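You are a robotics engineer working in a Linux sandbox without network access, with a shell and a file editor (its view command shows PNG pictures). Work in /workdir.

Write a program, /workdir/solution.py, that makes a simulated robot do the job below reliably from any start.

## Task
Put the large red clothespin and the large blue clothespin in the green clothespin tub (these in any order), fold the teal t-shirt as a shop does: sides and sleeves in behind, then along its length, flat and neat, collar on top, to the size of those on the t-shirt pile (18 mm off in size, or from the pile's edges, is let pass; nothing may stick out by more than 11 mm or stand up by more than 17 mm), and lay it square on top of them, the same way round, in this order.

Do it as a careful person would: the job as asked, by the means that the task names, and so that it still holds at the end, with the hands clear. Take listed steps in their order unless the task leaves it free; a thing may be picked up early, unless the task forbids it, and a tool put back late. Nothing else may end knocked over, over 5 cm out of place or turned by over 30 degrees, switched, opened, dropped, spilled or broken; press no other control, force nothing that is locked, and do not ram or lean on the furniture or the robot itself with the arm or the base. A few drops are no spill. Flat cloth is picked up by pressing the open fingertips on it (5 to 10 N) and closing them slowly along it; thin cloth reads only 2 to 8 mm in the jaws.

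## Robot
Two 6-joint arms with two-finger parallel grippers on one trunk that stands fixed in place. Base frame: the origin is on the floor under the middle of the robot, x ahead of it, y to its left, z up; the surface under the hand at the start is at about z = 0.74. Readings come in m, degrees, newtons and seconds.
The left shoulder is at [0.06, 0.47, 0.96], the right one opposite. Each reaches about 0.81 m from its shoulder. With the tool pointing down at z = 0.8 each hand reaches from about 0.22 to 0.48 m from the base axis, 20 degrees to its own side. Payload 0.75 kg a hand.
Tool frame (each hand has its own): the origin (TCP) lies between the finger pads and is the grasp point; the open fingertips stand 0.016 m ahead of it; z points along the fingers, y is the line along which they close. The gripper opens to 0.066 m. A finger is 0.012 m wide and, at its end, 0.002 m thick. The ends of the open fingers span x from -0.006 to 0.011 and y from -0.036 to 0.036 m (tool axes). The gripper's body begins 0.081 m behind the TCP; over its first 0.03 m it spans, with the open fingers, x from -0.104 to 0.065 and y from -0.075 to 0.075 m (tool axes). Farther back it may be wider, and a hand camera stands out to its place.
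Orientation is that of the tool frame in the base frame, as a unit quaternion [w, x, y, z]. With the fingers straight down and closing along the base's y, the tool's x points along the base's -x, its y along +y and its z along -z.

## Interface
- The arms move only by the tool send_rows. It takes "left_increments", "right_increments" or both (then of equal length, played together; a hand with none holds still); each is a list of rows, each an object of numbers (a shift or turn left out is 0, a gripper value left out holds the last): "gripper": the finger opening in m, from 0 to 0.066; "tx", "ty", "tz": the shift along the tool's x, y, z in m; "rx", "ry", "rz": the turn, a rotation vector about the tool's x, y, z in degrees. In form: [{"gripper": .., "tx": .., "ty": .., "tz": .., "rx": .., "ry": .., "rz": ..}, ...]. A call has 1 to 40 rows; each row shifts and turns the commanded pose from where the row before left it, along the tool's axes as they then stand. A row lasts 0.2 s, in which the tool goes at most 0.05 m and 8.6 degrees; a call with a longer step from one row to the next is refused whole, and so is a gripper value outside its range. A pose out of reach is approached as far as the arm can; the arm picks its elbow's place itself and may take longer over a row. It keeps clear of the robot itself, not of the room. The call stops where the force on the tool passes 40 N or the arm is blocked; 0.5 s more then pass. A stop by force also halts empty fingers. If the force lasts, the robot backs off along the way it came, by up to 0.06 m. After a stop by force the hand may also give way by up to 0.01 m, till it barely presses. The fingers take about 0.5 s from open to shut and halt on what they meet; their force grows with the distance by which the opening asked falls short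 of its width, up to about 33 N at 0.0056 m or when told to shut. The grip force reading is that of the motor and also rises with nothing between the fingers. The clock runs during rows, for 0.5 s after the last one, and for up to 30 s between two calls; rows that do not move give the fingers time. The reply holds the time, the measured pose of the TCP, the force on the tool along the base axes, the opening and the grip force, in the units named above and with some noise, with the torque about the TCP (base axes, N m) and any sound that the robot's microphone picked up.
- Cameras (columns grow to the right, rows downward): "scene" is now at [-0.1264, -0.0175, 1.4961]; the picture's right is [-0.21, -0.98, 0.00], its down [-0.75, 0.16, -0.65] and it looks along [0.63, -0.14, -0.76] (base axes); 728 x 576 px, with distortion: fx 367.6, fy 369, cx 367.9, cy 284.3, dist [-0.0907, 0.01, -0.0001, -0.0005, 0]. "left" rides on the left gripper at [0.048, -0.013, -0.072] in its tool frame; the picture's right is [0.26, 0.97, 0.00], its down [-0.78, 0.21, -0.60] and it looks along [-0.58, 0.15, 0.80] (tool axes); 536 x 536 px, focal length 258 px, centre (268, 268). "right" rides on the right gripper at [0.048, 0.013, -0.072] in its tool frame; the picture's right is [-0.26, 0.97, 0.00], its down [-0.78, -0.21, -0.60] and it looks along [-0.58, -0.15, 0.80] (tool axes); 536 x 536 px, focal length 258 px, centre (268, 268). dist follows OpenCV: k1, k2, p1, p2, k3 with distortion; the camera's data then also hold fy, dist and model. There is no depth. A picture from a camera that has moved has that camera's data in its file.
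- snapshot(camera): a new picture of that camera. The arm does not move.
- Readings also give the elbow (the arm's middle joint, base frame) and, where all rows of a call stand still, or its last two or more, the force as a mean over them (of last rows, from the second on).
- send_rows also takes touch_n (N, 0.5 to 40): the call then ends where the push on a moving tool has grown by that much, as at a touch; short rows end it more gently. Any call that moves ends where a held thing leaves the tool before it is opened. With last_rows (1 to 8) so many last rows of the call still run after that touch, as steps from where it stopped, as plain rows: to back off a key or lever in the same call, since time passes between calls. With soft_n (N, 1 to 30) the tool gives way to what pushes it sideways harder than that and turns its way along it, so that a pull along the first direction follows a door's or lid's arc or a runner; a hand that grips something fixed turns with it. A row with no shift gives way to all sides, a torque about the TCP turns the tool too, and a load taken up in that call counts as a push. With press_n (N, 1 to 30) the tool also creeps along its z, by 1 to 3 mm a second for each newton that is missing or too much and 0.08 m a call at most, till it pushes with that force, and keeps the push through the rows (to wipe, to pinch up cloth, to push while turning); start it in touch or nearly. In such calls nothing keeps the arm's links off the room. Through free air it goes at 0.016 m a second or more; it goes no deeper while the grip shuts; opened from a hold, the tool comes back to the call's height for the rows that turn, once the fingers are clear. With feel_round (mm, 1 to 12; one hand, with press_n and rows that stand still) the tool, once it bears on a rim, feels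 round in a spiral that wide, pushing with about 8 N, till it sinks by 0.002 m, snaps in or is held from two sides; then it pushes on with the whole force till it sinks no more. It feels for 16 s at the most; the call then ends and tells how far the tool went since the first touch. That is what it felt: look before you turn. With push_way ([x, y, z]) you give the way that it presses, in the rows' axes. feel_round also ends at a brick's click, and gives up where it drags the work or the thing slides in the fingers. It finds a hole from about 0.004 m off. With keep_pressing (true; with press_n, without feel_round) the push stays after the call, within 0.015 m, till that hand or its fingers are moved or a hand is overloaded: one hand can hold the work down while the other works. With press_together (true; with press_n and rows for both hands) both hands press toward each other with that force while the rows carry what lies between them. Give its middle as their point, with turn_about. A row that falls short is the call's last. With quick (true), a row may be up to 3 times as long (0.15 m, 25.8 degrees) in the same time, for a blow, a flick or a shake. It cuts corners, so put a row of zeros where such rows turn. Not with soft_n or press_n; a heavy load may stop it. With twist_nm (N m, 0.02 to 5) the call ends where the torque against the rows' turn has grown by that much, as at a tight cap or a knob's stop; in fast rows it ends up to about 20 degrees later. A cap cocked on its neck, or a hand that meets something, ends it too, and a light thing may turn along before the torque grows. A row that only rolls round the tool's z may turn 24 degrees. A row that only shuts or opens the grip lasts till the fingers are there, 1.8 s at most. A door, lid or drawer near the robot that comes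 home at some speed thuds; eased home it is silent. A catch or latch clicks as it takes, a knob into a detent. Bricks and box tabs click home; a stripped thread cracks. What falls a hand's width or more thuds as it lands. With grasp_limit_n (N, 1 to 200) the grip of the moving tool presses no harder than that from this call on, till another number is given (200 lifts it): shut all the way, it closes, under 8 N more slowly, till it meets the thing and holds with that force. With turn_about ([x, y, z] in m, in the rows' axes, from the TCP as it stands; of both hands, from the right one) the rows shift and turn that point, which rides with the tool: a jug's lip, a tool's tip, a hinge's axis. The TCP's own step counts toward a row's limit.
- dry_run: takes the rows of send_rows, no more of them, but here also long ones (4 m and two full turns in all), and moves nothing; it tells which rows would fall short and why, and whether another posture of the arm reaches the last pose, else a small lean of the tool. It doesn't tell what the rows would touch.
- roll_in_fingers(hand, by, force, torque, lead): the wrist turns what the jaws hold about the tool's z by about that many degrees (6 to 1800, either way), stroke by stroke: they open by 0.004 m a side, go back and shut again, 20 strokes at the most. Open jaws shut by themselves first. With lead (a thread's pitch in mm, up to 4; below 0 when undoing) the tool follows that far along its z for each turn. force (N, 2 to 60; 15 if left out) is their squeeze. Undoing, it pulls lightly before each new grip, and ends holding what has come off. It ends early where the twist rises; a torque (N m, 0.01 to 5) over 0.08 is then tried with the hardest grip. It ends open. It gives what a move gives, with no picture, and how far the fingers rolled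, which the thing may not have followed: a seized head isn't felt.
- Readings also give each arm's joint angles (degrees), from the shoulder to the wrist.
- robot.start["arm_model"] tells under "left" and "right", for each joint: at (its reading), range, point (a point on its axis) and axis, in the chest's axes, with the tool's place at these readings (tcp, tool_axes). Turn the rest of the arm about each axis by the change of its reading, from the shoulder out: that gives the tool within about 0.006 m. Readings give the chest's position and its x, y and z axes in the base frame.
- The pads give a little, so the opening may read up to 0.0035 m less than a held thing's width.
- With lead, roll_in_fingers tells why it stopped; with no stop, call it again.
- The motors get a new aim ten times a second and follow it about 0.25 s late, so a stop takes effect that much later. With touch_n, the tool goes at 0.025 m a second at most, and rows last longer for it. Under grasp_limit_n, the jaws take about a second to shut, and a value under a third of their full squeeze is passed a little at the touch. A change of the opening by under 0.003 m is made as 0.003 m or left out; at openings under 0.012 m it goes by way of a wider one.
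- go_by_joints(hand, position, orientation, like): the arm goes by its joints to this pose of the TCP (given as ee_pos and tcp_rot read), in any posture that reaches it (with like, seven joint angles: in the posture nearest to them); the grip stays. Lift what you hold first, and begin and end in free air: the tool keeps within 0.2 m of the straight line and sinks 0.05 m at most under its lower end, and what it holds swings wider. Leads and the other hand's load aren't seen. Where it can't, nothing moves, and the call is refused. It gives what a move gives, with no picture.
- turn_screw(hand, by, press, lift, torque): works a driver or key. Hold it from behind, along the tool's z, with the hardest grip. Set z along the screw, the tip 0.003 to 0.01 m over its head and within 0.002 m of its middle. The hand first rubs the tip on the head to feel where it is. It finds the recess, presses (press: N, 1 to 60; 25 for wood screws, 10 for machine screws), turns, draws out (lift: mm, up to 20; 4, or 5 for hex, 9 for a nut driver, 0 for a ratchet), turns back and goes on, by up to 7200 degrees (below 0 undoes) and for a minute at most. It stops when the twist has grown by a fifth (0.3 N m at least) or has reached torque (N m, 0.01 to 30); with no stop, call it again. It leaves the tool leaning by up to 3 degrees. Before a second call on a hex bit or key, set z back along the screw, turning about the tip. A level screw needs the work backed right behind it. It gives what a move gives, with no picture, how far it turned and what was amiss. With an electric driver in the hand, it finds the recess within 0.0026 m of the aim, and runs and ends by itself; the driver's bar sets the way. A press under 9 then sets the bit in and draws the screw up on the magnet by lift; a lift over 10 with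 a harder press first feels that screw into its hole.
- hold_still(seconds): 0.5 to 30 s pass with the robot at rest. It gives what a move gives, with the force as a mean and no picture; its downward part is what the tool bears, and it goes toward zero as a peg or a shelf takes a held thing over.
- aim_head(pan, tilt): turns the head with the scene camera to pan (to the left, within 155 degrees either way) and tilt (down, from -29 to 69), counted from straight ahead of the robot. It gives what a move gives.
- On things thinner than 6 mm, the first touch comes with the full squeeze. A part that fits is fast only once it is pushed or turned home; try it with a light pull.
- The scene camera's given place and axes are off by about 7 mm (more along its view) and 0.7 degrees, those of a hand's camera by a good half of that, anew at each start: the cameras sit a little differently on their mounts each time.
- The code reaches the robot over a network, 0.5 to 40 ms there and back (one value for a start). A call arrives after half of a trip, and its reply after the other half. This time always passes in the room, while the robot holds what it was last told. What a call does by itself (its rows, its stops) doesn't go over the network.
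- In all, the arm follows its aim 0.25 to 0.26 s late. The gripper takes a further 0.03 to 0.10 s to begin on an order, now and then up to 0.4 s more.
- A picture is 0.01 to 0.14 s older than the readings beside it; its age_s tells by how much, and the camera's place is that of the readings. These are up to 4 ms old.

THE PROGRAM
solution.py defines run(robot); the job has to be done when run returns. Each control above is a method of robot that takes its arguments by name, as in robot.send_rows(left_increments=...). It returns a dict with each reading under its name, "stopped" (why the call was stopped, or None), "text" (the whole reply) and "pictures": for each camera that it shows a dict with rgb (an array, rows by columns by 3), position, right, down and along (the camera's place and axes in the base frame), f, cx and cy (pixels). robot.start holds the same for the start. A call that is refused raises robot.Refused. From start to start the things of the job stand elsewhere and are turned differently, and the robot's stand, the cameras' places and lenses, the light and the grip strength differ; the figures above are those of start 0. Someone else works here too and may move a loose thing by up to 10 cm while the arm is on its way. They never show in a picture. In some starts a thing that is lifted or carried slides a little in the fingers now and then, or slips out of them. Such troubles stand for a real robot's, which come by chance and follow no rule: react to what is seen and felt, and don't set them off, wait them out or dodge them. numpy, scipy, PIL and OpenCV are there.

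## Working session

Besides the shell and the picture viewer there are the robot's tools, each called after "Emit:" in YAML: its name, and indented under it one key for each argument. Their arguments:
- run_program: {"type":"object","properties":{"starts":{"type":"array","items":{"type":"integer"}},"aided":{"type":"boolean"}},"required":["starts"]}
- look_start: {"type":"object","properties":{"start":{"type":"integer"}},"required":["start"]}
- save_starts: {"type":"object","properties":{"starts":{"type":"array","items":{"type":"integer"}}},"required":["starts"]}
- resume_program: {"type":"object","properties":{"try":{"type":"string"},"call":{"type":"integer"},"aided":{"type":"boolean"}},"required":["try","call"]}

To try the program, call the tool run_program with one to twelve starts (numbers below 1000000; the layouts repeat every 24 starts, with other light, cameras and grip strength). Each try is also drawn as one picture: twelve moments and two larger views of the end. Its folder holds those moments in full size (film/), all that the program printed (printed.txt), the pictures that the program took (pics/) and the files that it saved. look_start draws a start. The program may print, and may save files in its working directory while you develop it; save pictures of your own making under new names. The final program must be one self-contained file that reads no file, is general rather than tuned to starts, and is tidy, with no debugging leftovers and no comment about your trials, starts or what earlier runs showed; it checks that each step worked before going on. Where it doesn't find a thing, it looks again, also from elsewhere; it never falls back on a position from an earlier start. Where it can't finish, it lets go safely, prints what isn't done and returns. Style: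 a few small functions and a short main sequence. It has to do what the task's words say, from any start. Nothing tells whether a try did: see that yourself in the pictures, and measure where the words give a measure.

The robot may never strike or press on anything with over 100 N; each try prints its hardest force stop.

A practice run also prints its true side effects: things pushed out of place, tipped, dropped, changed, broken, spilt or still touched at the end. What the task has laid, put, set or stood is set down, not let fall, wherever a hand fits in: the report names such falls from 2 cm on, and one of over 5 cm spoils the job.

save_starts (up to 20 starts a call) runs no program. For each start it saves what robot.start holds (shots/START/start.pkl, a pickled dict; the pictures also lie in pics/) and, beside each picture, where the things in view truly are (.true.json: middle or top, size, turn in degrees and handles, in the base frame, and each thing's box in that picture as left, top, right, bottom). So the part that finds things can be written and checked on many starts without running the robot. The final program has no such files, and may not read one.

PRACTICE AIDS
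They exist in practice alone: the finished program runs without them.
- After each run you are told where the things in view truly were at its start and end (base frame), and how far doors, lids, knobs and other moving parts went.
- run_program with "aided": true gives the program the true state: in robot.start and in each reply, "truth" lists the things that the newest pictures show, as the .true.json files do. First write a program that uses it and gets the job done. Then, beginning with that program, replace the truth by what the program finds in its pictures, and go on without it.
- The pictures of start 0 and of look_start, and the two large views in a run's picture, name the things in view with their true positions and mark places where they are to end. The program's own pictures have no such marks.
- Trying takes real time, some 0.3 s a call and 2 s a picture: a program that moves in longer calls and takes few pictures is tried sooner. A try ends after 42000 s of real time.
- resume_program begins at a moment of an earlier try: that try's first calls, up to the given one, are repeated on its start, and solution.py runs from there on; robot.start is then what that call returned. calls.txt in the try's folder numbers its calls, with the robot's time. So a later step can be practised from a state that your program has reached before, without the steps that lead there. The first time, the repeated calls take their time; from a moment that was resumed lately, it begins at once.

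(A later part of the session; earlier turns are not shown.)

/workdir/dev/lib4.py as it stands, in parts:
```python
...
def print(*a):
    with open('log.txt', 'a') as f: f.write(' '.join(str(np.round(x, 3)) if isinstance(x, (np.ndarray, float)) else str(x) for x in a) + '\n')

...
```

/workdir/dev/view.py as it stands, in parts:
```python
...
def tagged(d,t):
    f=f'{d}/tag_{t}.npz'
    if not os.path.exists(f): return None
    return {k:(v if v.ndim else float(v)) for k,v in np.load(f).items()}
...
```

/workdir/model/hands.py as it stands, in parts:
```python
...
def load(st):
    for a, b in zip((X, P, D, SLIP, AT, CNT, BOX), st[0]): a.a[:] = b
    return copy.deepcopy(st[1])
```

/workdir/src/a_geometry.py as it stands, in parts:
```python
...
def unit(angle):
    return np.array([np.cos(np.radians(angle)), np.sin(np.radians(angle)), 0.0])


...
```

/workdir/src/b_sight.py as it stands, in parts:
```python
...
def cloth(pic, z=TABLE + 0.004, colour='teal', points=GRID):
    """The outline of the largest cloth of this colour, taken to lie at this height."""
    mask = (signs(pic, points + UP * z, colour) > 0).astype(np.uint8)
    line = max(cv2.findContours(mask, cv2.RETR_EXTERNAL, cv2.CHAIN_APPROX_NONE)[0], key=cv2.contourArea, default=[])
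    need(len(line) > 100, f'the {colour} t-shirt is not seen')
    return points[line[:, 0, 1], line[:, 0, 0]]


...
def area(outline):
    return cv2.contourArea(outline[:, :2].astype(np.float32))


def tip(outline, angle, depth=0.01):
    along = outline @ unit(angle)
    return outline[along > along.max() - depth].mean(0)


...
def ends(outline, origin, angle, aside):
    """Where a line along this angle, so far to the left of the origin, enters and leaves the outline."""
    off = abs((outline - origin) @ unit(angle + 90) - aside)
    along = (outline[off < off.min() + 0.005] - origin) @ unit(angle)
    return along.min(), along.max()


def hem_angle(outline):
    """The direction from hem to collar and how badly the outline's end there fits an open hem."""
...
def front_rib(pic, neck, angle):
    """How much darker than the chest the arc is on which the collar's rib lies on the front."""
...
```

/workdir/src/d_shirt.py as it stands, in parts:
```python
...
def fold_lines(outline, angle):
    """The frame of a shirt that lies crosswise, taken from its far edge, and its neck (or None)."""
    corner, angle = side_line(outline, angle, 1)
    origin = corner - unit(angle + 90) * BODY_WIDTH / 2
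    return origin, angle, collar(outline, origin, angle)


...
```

```bash
cd /workdir; for s in 0 1 3 4 5 7 10 15 16 17 23; do grep 'snap scene layout3 ' runs/024_start$s/log.txt | sed "s/^/$s /" | cut -c1-200; done; COLS=4 python3 dev/view.py 024 0,1,3,4,5,7,10,15,16,17,23,6 layout3 0.15 0.8 -0.35 0.35 0.0018
```

```text
0 #69 snap scene layout3 own=[[0.585, 0.225, 0.747], [0.271, 0.198, 0.742], [0.324, -0.131, 0.741], [0.683, -0.123, 0.741]] neck=[0.438, -0.25, 0.742] open=0.9 top=0.766  [-0.003  0.003  0.   ]
1 #76 snap scene layout3 own=[[0.57, 0.239, 0.751], [0.263, 0.186, 0.744], [0.312, -0.165, 0.741], [0.68, -0.106, 0.747]] neck=[0.452, -0.244, 0.743] open=0.91 top=0.77  [-0.024 -0.007  0.   ]
3 #70 snap scene layout3 own=[[0.576, 0.22, 0.742], [0.254, 0.193, 0.751], [0.316, -0.129, 0.746], [0.677, -0.111, 0.747]] neck=[0.446, -0.255, 0.742] open=0.9 top=0.764  [0.014 0.002 0.   ]
4 #71 snap scene layout3 own=[[0.585, 0.222, 0.75], [0.27, 0.208, 0.749], [0.32, -0.145, 0.746], [0.696, -0.136, 0.744]] neck=[0.441, -0.248, 0.742] open=0.92 top=0.766  [-0.011 -0.006  0.   ]
5 #69 snap scene layout3 own=[[0.586, 0.209, 0.742], [0.247, 0.173, 0.752], [0.34, -0.155, 0.741], [0.669, -0.14, 0.742]] neck=[0.437, -0.269, 0.742] open=0.89 top=0.772  [-0.007 -0.01   0.   ]
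7 #76 snap scene layout3 own=[[0.574, 0.223, 0.742], [0.254, 0.192, 0.721], [0.258, -0.098, 0.741], [0.696, -0.146, 0.745]] neck=[0.436, -0.256, 0.742] open=0.9 top=0.769  [-0.005 -0.004  0.   ]
10 #70 snap scene layout3 own=[[0.588, 0.239, 0.744], [0.296, 0.229, 0.742], [0.321, -0.123, 0.741], [0.683, -0.129, 0.75]] neck=[0.429, -0.23, 0.742] open=0.9 top=0.76  [0.011 0.006 0.   ]
15 #69 snap scene layout3 own=[[0.574, 0.242, 0.748], [0.28, 0.197, 0.742], [0.313, -0.147, 0.741], [0.71, -0.1, 0.749]] neck=[0.464, -0.232, 0.742] open=0.91 top=0.766  [-0.002  0.002  0.   ]
16 #69 snap scene layout3 own=[[0.588, 0.22, 0.755], [0.273, 0.218, 0.752], [0.333, -0.125, 0.741], [0.678, -0.142, 0.741]] neck=[0.423, -0.243, 0.742] open=0.89 top=0.767  [ 0.016 -0.003  0.   ]
17 #69 snap scene layout3 own=[[0.595, 0.214, 0.746], [0.279, 0.21, 0.753], [0.337, -0.119, 0.741], [0.666, -0.152, 0.746]] neck=[0.407, -0.249, 0.742] open=0.87 top=0.767  [ 0.001 -0.012  0.   ]
23 #69 snap scene layout3 own=[[0.577, 0.241, 0.749], [0.264, 0.202, 0.752], [0.292, -0.126, 0.741], [0.694, -0.127, 0.746]] neck=[0.442, -0.237, 0.742] open=0.89 top=0.767  [-0.005  0.022  0.   ]
```

View /tmp/m.png

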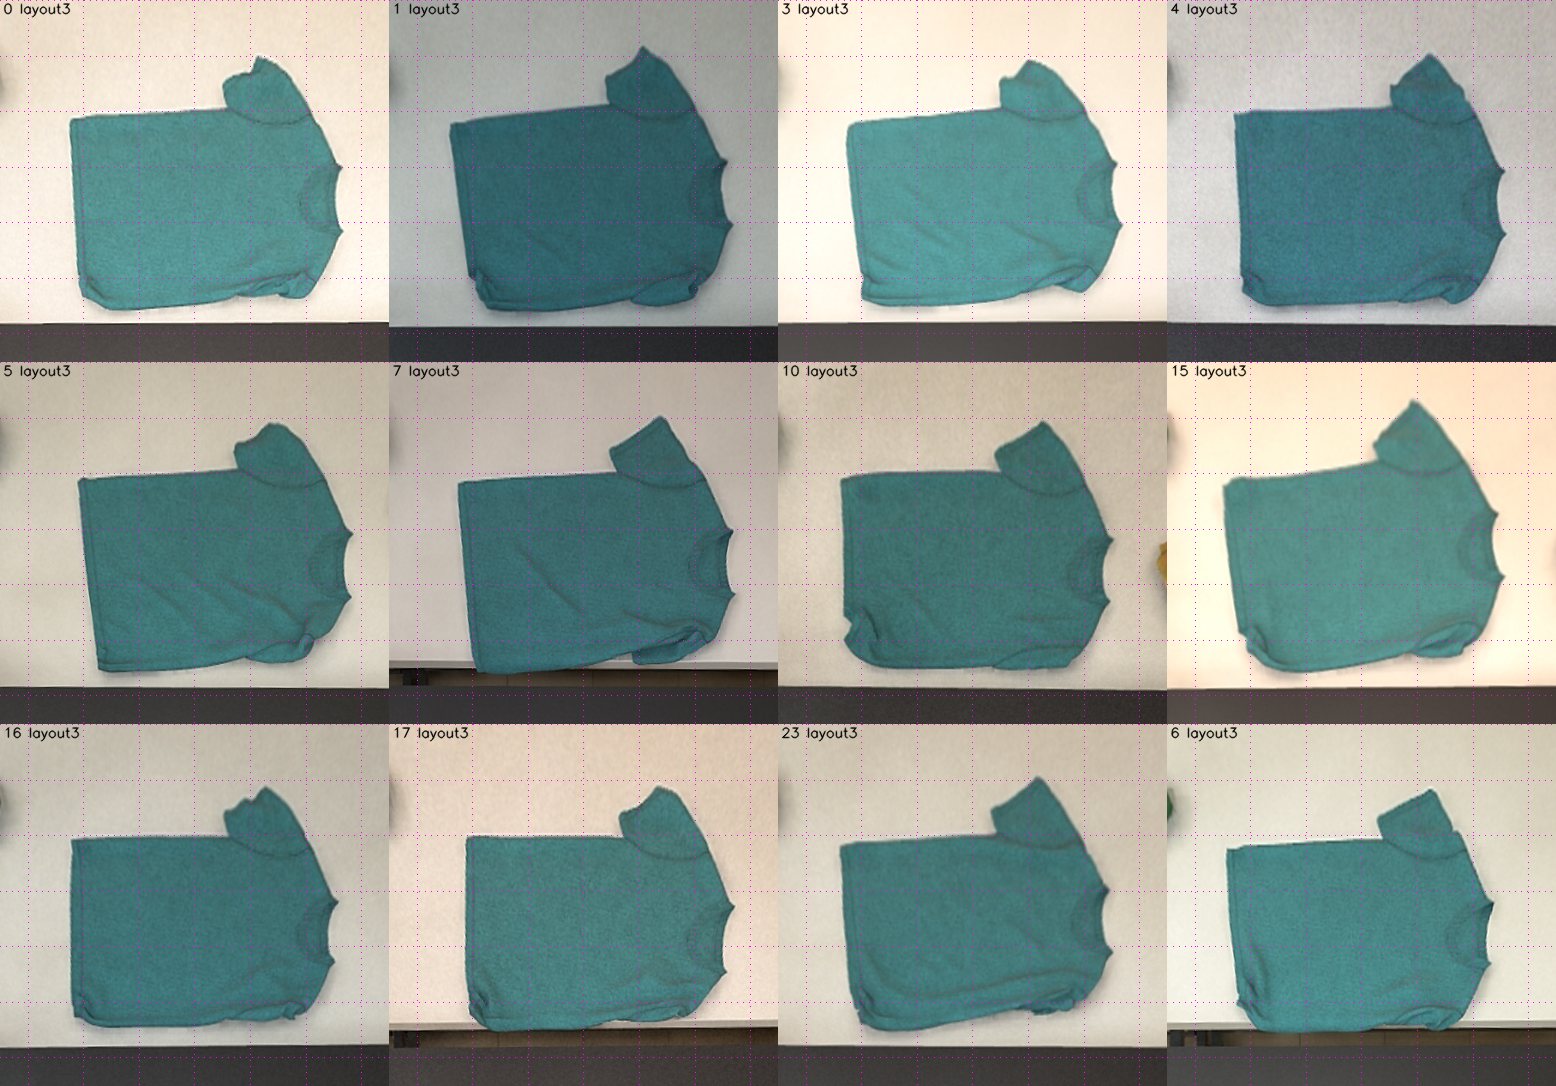

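```bash
cd /workdir; for f in dev/e014.py dev/e015.py dev/e016.py dev/e017.py dev/e018.py dev/e019.py; do echo "== $f"; grep -A1 -E '^def ' $f | grep -v '^--' | grep -E '^def |"""' | cut -c1-170 | tail -22; done; ls model
```

```text
== dev/e014.py
def ends(C, o, u, v, across):
def square(h, p, yaw):
def pair(mid, span, ang, z, yaws, least=0):
def turn_across(A, pic, near, y0):
def edge_line(C, ang, side, lo=0.04, hi=0.19):
def collar(C, o, u, v):
def first_side(A, pic, near, y0, along):
def second_side(A, pic, var):
def hem_over(A, pic, var, ys):
def push_pile(A, c, yaw, goal, gyaw, tilt):
def see_pile(A, tag):
def transfer(A, pic, c, pyaw, var):
def run(robot):
== dev/e015.py
def pair(mid, span, ang, z, yaws, least=0):
def edge_line(C, ang, side, lo=0.04, hi=0.19):
def collar(C, o, u, v):
def push_pile(A, c, yaw, goal, gyaw, tilt):
def see_pile(A, tag):
def ends(C, o, u, v, across):
def leaning(h, p, yaw, lean, toward, tilt=0.0):
    """closing across `yaw`, leaning by `lean` toward a heading, and about the closing axis as far as reach needs"""
def turn_across(A, pic, near, y0):
def take_fold_line(A, pic, tag, bite, folded=False):
def z_fold(A, pic, far, y0, e, low, tag, bite, folded):
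def first_side(A, pic, near, y0, bite):
def second_side(A, pic):
def end_over(A, pic, hem):
    """hem=1: hem onto the collar, left hand far; hem=0: collar onto the hem, left hand near"""
def hang_and_lay(A, pts, yaw0, turn, end, ang, top, tag, first=0.0):
    """lift by the fold, turn, and lay toward the robot so that the fold ends at `end`"""
def by_middle(A, pic, along):
def by_fold(A, pic, ang0, yaw0, turn, end, ang1, top, tag):
def trail_round(A, pic):
def by_sides(A, pic, ang0, flip, c, pyaw, leans):
def run(robot):
== dev/e016.py
def square(h, p, yaw):
def pair(mid, span, ang, z, yaws, least=0):
def edge_line(C, ang, side, lo=0.04, hi=0.19):
def collar(C, o, u, v):
def push_pile(A, c, yaw, goal, gyaw, tilt):
def see_pile(A, tag):
def ends(C, o, u, v, across):
def leaning(h, p, yaw, lean, toward, tilt=0.0):
    """closing across `yaw`, leaning by `lean` toward a heading, and about the closing axis as far as reach needs"""
def turn_across(A, pic, near, y0):
def take_fold_line(A, pic, tag, bite, folded=False):
def z_fold(A, pic, far, y0, e, low, tag, bite, folded):
def pointing(h, p, way, tilt, roll=0.0):
def grip_sides(A, pic, o, ang, along, deep, tag, thick=0.008):
def slide_off(A, ang, by):
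def by_middle(A, pic, deep, tilt, end):
def by_shoulders(A, pic, deep, tilt, end):
def packet(pic):
def relay(A, pic):
def by_collar_end(A, pic, c, pyaw, deep):
def run(robot):
== dev/e017.py
def ends(C, o, u, v, across):
def leaning(h, p, yaw, lean, toward, tilt=0.0):
    """closing across `yaw`, leaning by `lean` toward a heading, and about the closing axis as far as reach needs"""
def turn_across(A, pic, near, y0):
def take_fold_line(A, pic, tag, bite, folded=False):
def z_fold(A, pic, far, y0, e, low, tag, bite, folded):
def pose_of(tips, R, yaw):
def tips(pose):
def wrist(h, p, R):
def holding(h, grip, p, turn, bend, way, give=80):
def hover(A, pic, poses, pts, opening, tag, thick=0.008):
def sweep(A, pic, pins, ang, deep, anchored, tag):
def carrier(A, grips, ang, along, bent=0):
def tighten(A, leg, *where, most):
def sides(pic, g, deep):
def lay_across(A, pic, deep, anchored, edge, yaw, top):
def ridge(A, pic):
def grip_along(A, pins, ang, yaws, leans, opening, press, tag, pic=None):
def lay_along(A, grips, ang, edge, yaw, top, tag):
def packet(pic, z=TABLE + 0.012):
def bring_pile(A, x, gap):
def run(robot):
== dev/e018.py
def take_fold_line(A, pic, tag, vh):
def widths(pic, y0, at_u=(0.015, 0.06, 0.15, 0.24, 0.33, 0.39, 0.42)):
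def z_fold(A, pic, far, y0, vh, want):
def shoulder_grips(A, pic, mode, inset, deep):
def extents(pic, o, yaw, z, at_s, at_v):
def tighten(A, leg, most):
def s_fold(A, held, ang, hang, length, c, yaw, mode, stretch, lays):
def run(robot):
== dev/e019.py
def take_fold_line(A, pic, tag, vh):
def widths(pic, y0, at_u=(0.015, 0.06, 0.15, 0.24, 0.33, 0.39, 0.42)):
def z_fold(A, pic, far, y0, vh=0.096):
def take_edges(A, pic, along, kind, tag):
def tuck_hem(A, pic, d, kind):
def roll_under(A, pic, kind, h, high):
def shoulder_grips(A, pic, mode, inset, deep):
def extents(pic, o, yaw, z, at_s, at_v):
def tighten(A, leg, most):
def lay_packet(A, held, ang, hang, c, yaw, mode):
def run(robot):
cloth.py
cloth1.py
hands.py
jit.py
mh.py
strip0.npy
strip1.npy
strip2.npy
t1.py
t2.py
t3.py
t4.py
t5.py
t6.py
t7.py
zl.py
```

```bash
cd /workdir; cat > /tmp/c.py <<'E'
import sys,re,types,glob; sys.path.insert(0,'/workdir/dev')
from view import *
S=types.ModuleType('S'); exec(''.join(open(f'/workdir/src/{f}.py').read() for f in ('a_geometry','b_sight','c_arms','d_shirt')),S.__dict__)
for d in sorted(glob.glob('/workdir/runs/02[1-4]_start*')):
    for f in sorted(glob.glob(d+'/tag_layout*.npz'),key=lambda f:int(re.findall(r'(\d+)\.npz',f)[0])):
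        t=f.split('tag_')[1][:-4]; p=tagged(d,t)
        try: o=S.cloth(p)
        except Exception as e: print(d,t,e); continue
        a,m=S.hem_angle(o); size=S.area(o)
        if abs(a+90)>30 or size<0.105: continue
        origin,ang,neck=S.fold_lines(o,a); U,V=S.unit(ang),S.unit(ang+90)
        u,v=(o-origin)@U,(o-origin)@V
        pts=[]
        for s in (1,-1):
            k=(s*v>0.025)&(s*v<0.085); q=S.tip(o[k],ang,0.003)-origin; pts+= [q@U,q@V]
        mid=(pts[1]+pts[3])/2; notch=(pts[0]+pts[2])/2-S.ends(o,origin,ang,mid)[1]
        nk=origin+U*(pts[0]+pts[2])/2+V*mid
        print(d[-11:],t,f'mis={m:.4f} size={size:.3f} ang={ang:.0f}',np.round(np.array(pts)*1000).astype(int),f'notch={notch*1000:.0f}', 'None' if neck is None else 'ok', f'rib={S.front_rib(p,nk,ang):.3f}')
E
python3 /tmp/c.py
```

```text
/023_start0 layout3 mis=0.0054 size=0.163 ang=-88 [482  51 480 -63] notch=11 ok rib=0.080
/023_start1 layout12 mis=0.0076 size=0.106 ang=-121 [449  81 260 -26] notch=-0 None rib=0.043
/023_start1 layout13 mis=0.0082 size=0.107 ang=-122 [445  84 258 -28] notch=5 None rib=0.025
023_start10 layout5 mis=0.0036 size=0.166 ang=-72 [479  33 480 -27] notch=-15 None rib=0.002
023_start10 layout6 mis=0.0034 size=0.155 ang=-97 [465  30 473 -30] notch=-13 None rib=0.126
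023_start10 layout7 mis=0.0062 size=0.129 ang=-101 [469  59 466 -45] notch=15 ok rib=0.074
023_start15 layout3 mis=0.0061 size=0.165 ang=-80 [486  38 472 -71] notch=10 ok rib=0.084
023_start16 layout3 mis=0.0025 size=0.161 ang=-87 [476  54 470 -56] notch=11 ok rib=0.095
023_start17 layout10 mis=0.0036 size=0.155 ang=-85 [475  44 467 -69] notch=8 ok rib=0.095
/023_start3 layout5 mis=0.0078 size=0.164 ang=-63 [476  27 469 -81] notch=8 ok rib=0.038
/023_start4 layout3 mis=0.0051 size=0.163 ang=-84 [476  67 477 -44] notch=13 ok rib=0.088
/023_start5 layout6 mis=0.0044 size=0.168 ang=-85 [483  35 477 -80] notch=13 ok rib=0.091
/023_start6 layout6 mis=0.0037 size=0.143 ang=-82 [435  57 419 -35] notch=4 None rib=0.024
/023_start6 layout7 mis=0.0096 size=0.149 ang=-87 [481  46 476 -61] notch=11 ok rib=0.030
/023_start6 layout11 mis=0.0030 size=0.159 ang=-84 [486  41 479 -72] notch=17 ok rib=0.021
/023_start6 layout12 mis=0.0075 size=0.151 ang=-93 [474  69 479 -44] notch=13 ok rib=0.090
/023_start7 layout5 mis=0.0054 size=0.164 ang=-90 [479  48 467 -61] notch=9 ok rib=0.100
/024_start0 layout3 mis=0.0047 size=0.164 ang=-87 [478  58 476 -53] notch=11 ok rib=0.085
/024_start1 layout3 mis=0.0064 size=0.171 ang=-84 [484  44 482 -67] notch=12 ok rib=0.089
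024_start10 layout3 mis=0.0058 size=0.167 ang=-89 [480  41 473 -67] notch=13 ok rib=0.090
024_start15 layout3 mis=0.0070 size=0.166 ang=-84 [479  64 480 -44] notch=11 ok rib=0.090
024_start16 layout3 mis=0.0025 size=0.158 ang=-89 [477  49 469 -55] notch=12 ok rib=0.094
024_start17 layout3 mis=0.0044 size=0.159 ang=-90 [479  48 465 -67] notch=10 ok rib=0.089
024_start23 layout3 mis=0.0040 size=0.156 ang=-87 [473  60 472 -49] notch=12 ok rib=0.089
/024_start3 layout3 mis=0.0031 size=0.158 ang=-85 [474  57 476 -52] notch=11 ok rib=0.082
/024_start4 layout3 mis=0.0043 size=0.165 ang=-89 [476  58 478 -53] notch=11 ok rib=0.086
/024_start5 layout3 mis=0.0044 size=0.163 ang=-87 [480  50 472 -61] notch=12 ok rib=0.086
/024_start6 layout3 mis=0.0047 size=0.156 ang=-86 [470  39 459 -63] notch=7 None rib=0.085
/024_start6 layout4 mis=0.0091 size=0.146 ang=-91 [474  53 476 -52] notch=9 ok rib=0.029
/024_start6 layout8 mis=0.0036 size=0.155 ang=-86 [475  70 474 -37] notch=16 ok rib=0.013
/024_start6 layout9 mis=0.0070 size=0.145 ang=-92 [469  55 473 -54] notch=11 ok rib=0.061
/024_start6 layout10 mis=0.0095 size=0.143 ang=-89 [472  47 466 -55] notch=13 ok rib=0.017
/024_start6 layout14 mis=0.0099 size=0.148 ang=-87 [466  58 455 -50] notch=14 ok rib=0.014
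/024_start7 layout3 mis=0.0042 size=0.166 ang=-87 [484  51 481 -59] notch=13 ok rib=0.089
```

```bash
cd /workdir; for s in 0 3 4 5 7 10 15 16 17; do echo -n "$s: "; grep -E 'snap scene (z|m[0-9]|end|fold)' runs/024_start$s/log.txt | sed -E 's/.*snap scene (\S+) .*top=(\S+).*/\1=\2/' | tr '\n' ' '; echo; done; awk '/>> lay_on_pile/,/snap left side0/' runs/024_start16/log.txt | grep -v '!!' | cut -c1-200 | head -40; python3 - <<'E'
import json,glob
for s in (0,):
  for f in glob.glob(f'/workdir/shots/{s}/pics/*.true.json'):
    for t in json.load(open(f)):
        if 'shirt' in t['name'] and 'teal' not in t['name']: print(f[-22:],t)
E
```

```text
0: zold=0.767 zpull=0.767 zarc=0.771 znear=0.768 zbest=0.768 zfree=0.76 foldontopile0=0.76 m22_13=0.819 m8_13=0.819 m38_13=0.821 m22_4=0.819 m22_22=0.818 m22_13b=0.819 end0=0.818 
3: znear=0.769 zpull=0.769 zold=0.768 znearc=0.775 zbest=0.772 zfree=0.771 foldontopile0=0.771 m22_13=0.822 m22_4=0.82 m22_22=0.818 m8_13=0.819 m38_13=0.818 m22_13b=0.819 end0=0.819 
4: zold=0.769 zpull=0.771 zarc=0.772 znear=0.769 zfree=0.764 foldontopile0=0.764 m22_13=0.822 m22_22=0.82 m8_13=0.818 m38_13=0.821 m22_4=0.819 m22_13b=0.819 end0=0.811 
5: zarc=0.774 zpull=0.771 znearc=0.775 zold=0.77 zfree=0.762 foldontopile0=0.762 m22_13=0.822 m8_13=0.824 m38_13=0.822 m22_4=0.821 m22_22=0.821 m22_13b=0.821 end0=0.82 
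7: znear=0.768 zpull=0.77 zold=0.768 znearc=0.772 zbest=0.772 zfree=0.764 foldontopile0=0.764 m22_13=0.821 m22_22=0.821 m8_13=0.819 m38_13=0.82 m22_4=0.821 m22_13b=0.819 end0=0.82 
10: zarc=0.767 zpull=0.768 znearc=0.765 zold=0.765 zbest=0.763 zfree=0.763 foldontopile0=0.763 m22_13=0.821 m22_22=0.823 m8_13=0.816 m38_13=0.815 m22_4=0.817 m22_13b=0.815 end0=0.814 
15: znear=0.77 zpull=0.772 zold=0.769 znearc=0.774 zbest=0.77 zfree=0.764 foldontopile0=0.764 m22_13=0.831 m8_13=0.823 m38_13=0.82 m22_4=0.822 m22_22=0.827 m22_13b=0.829 end0=0.825 
16: zold=0.77 zpull=0.77 zarc=0.773 znear=0.771 zbest=0.771 zfree=0.762 foldontopile0=0.762 m22_13=0.823 m38_13=0.82 m22_4=0.822 m22_22=0.822 m8_13=0.825 m22_13b=0.821 end0=0.815 
17: zarc=0.775 zpull=0.771 znearc=0.774 zold=0.768 zfree=0.768 foldontopile0=0.768 m22_13=0.819 m22_4=0.817 m22_22=0.817 m8_13=0.822 m38_13=0.819 m22_13b=0.817 end0=0.815 
>> lay_on_pile [['[..]', -77.095, [0.406, 0.133, 0.0]], [[0.412, -0.21, 0.0], 14.931]]
>> take_middle ['[..]', -77.095, [0.406, 0.133, 0.0]]
#101 t=209.0 r=1321 l [0.467 0.15  0.792] [-167  -28   -7] err=[ 2 -1  5] F=[-3.6, 1.1, 1.4] w=0.0597
#101 t=209.0 r=1321 r [0.337 0.112 0.788] [13 34  7] err=[ 0 -2  2] F=[-4.7, -16.1, 3.1] w=0.06
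#102 t=211.2 r=1348 l [0.467 0.147 0.755] [-166  -28   -8] err=[ 4 -5 12] F=[-5.5, 3.8, 11.3] w=0.0067
#102 t=211.2 r=1348 r [0.342 0.122 0.766] [13 36  9] err=[ 6  7 20] F=[0.6, -0.7, 8.6] w=0.007
HANG {'asides': {'left': 0.057, 'right': -0.057}, 'outs': {'left': 29.0, 'right': 35.0}, 'roll': 22, 'wider': 0.013} du [np.float64(0.0), np.float64(-0.003)]
#103 t=215.9 r=1414 l [0.456 0.008 1.068] [-96  26 -41] err=[-1 -4 -4] F=[6.6, -6.5, 2.8] w=0.0061
#103 t=215.9 r=1414 r [ 0.465 -0.132  1.07 ] [109  15  52] err=[-7  2 -1] F=[-8.4, -1.5, -1.8] w=0.0064
#104 t=221.8 r=1499 l [ 0.295 -0.168  0.818] [-80  22 -36] err=[10  1  6] F=[-1.5, 9.7, 3.8] w=0.0058
#104 t=221.8 r=1499 r [ 0.325 -0.304  0.814] [110  -4  48] err=[1 6 3] F=[3.9, 0.9, -3.3] w=0.0061
#105 snap scene m22_13 own=[[0.507, -0.092, 0.786], [0.555, -0.222, 0.79], [0.448, -0.185, 0.786], [0.504, -0.187, 0.787]] neck=[0.528, -0.23, 0.797] open=0.29 top=0.823  [ 0.017 -0.003  0.   ]
PACKET m22_13 R [ -83 -101 -108 -110 -100] L [ 34  63  73 130 123] near [ 11 -82 -85 -88 -86] far [121 123 121 129 118]
#106 t=223.6 r=1529 l [ 0.375 -0.143  0.927] [-85  27 -48] err=[ -2  -2 -14] F=[5.2, -11.0, -2.7] w=0.0058
#106 t=223.6 r=1529 r [ 0.41  -0.281  0.94 ] [119  -8  67] err=[-8  7  1] F=[-7.7, 1.7, 0.3] w=0.0061
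#107 t=229.7 r=1616 l [ 0.297 -0.166  0.818] [-81  23 -41] err=[11  2  6] F=[-0.8, 9.3, 4.7] w=0.0055
#107 t=229.7 r=1616 r [ 0.326 -0.305  0.812] [109  -9  55] err=[1 6 2] F=[5.5, 1.0, -5.0] w=0.0061
#108 snap scene m38_13 own=[[0.516, -0.102, 0.787], [0.558, -0.221, 0.792], [0.45, -0.185, 0.786], [0.504, -0.186, 0.787]] neck=[0.53, -0.231, 0.795] open=0.29 top=0.82  [ 0.017 -0.003  0.   ]
PACKET m38_13 R [ -81 -100 -108 -108  -99] L [ 11  68  85 124 125] near [ -7 -79 -85 -88 -84] far [125 125 127 134 124]
#109 t=231.3 r=1647 l [ 0.377 -0.147  0.923] [-84  26 -40] err=[ -1   0 -20] F=[-0.1, -1.9, -4.0] w=0.0055
#109 t=231.3 r=1647 r [ 0.41  -0.282  0.935] [114  -1  56] err=[-4  0 -6] F=[-0.2, 0.1, -5.0] w=0.0061
#110 t=237.5 r=1747 l [ 0.299 -0.171  0.818] [-80  23 -36] err=[12  2  6] F=[-0.3, 8.9, 4.5] w=0.0055
#110 t=237.5 r=1747 r [ 0.325 -0.301  0.814] [110  -3  48] err=[2 4 3] F=[4.6, -0.9, -1.9] w=0.0052
#111 snap scene m22_4 own=[[0.515, -0.1, 0.785], [0.557, -0.223, 0.786], [0.45, -0.185, 0.786], [0.504, -0.176, 0.787]] neck=[0.53, -0.232, 0.794] open=0.3 top=0.822  [ 0.017 -0.003  0.   ]
PACKET m22_4 R [ -66 -101 -108 -107  -98] L [ 20  59  67 127 125] near [ 42 -79 -89 -87 -82] far [123 124 127 127 112]
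#112 t=239.1 r=1780 l [ 0.373 -0.141  0.926] [-84  26 -40] err=[ -3  -3 -17] F=[-0.3, -4.7, -4.4] w=0.0052
#112 t=239.1 r=1780 r [ 0.408 -0.282  0.937] [116  -2  56] err=[-9  8 -5] F=[-1.2, 2.3, -3.9] w=0.0052
#113 t=245.2 r=1880 l [ 0.293 -0.164  0.819] [-80  22 -36] err=[9 0 7] F=[-1.8, 8.7, 4.4] w=0.0052
#113 t=245.2 r=1880 r [ 0.325 -0.304  0.815] [110  -4  48] err=[-1  9  4] F=[4.3, 3.6, -0.2] w=0.0052
#114 snap scene m22_22 own=[[0.51, -0.091, 0.785], [0.556, -0.222, 0.784], [0.447, -0.181, 0.786], [0.5, -0.156, 0.787]] neck=[0.525, -0.224, 0.794] open=0.29 top=0.822  [ 0.017 -0.003  0.   ]
PACKET m22_22 R [ -77 -102 -108 -108  -96] L [ 34  67  76 132 133] near [ -6 -83 -86 -88 -84] far [116 120 115 125 108]
#115 t=247.0 r=1911 l [ 0.378 -0.147  0.942] [-81  26 -30] err=[ 0 -1 -2] F=[-7.2, 13.9, -1.7] w=0.0052
#115 t=247.0 r=1911 r [ 0.409 -0.282  0.938] [112   4  45] err=[-6  2 -6] F=[0.7, 0.4, -5.3] w=0.0049
#116 t=253.1 r=2003 l [ 0.3   -0.168  0.82 ] [-79  22 -29] err=[14  2  7] F=[-0.1, 6.1, 4.3] w=0.0046
#116 t=253.1 r=2003 r [ 0.324 -0.3    0.819] [111   1  42] err=[1 8 6] F=[1.9, 2.1, 2.6] w=0.0049
#117 snap scene m8_13 own=[[0.512, -0.093, 0.781], [0.562, -0.24, 0.78], [0.461, -0.192, 0.786], [0.501, -0.154, 0.787]] neck=[0.528, -0.225, 0.792] open=0.3 top=0.825  [ 0.017 -0.003  0.   ]
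PACKET m8_13 R [ -73 -103 -106 -103  -97] L [ 44  51  51 130 131] near [ 55 -79 -86 -86 -82] far [118 121 116 124 112]
#118 t=254.8 r=2037 l [ 0.377 -0.144  0.928] [-84  26 -41] err=[  0  -1 -15] F=[5.6, -14.2, -1.7] w=0.0046
#118 t=254.8 r=2037 r [ 0.41  -0.281  0.94 ] [116  -1  56] err=[-6  5 -1] F=[-5.4, 1.8, -2.3] w=0.0049
#119 t=261.1 r=2134 l [ 0.296 -0.168  0.819] [-80  22 -36] err=[11  0  7] F=[-1.0, 10.5, 5.3] w=0.0046Traceback (most recent call last):
  File "<stdin>", line 5, in <module>
TypeError: string indices must be integers, not 'str'
```

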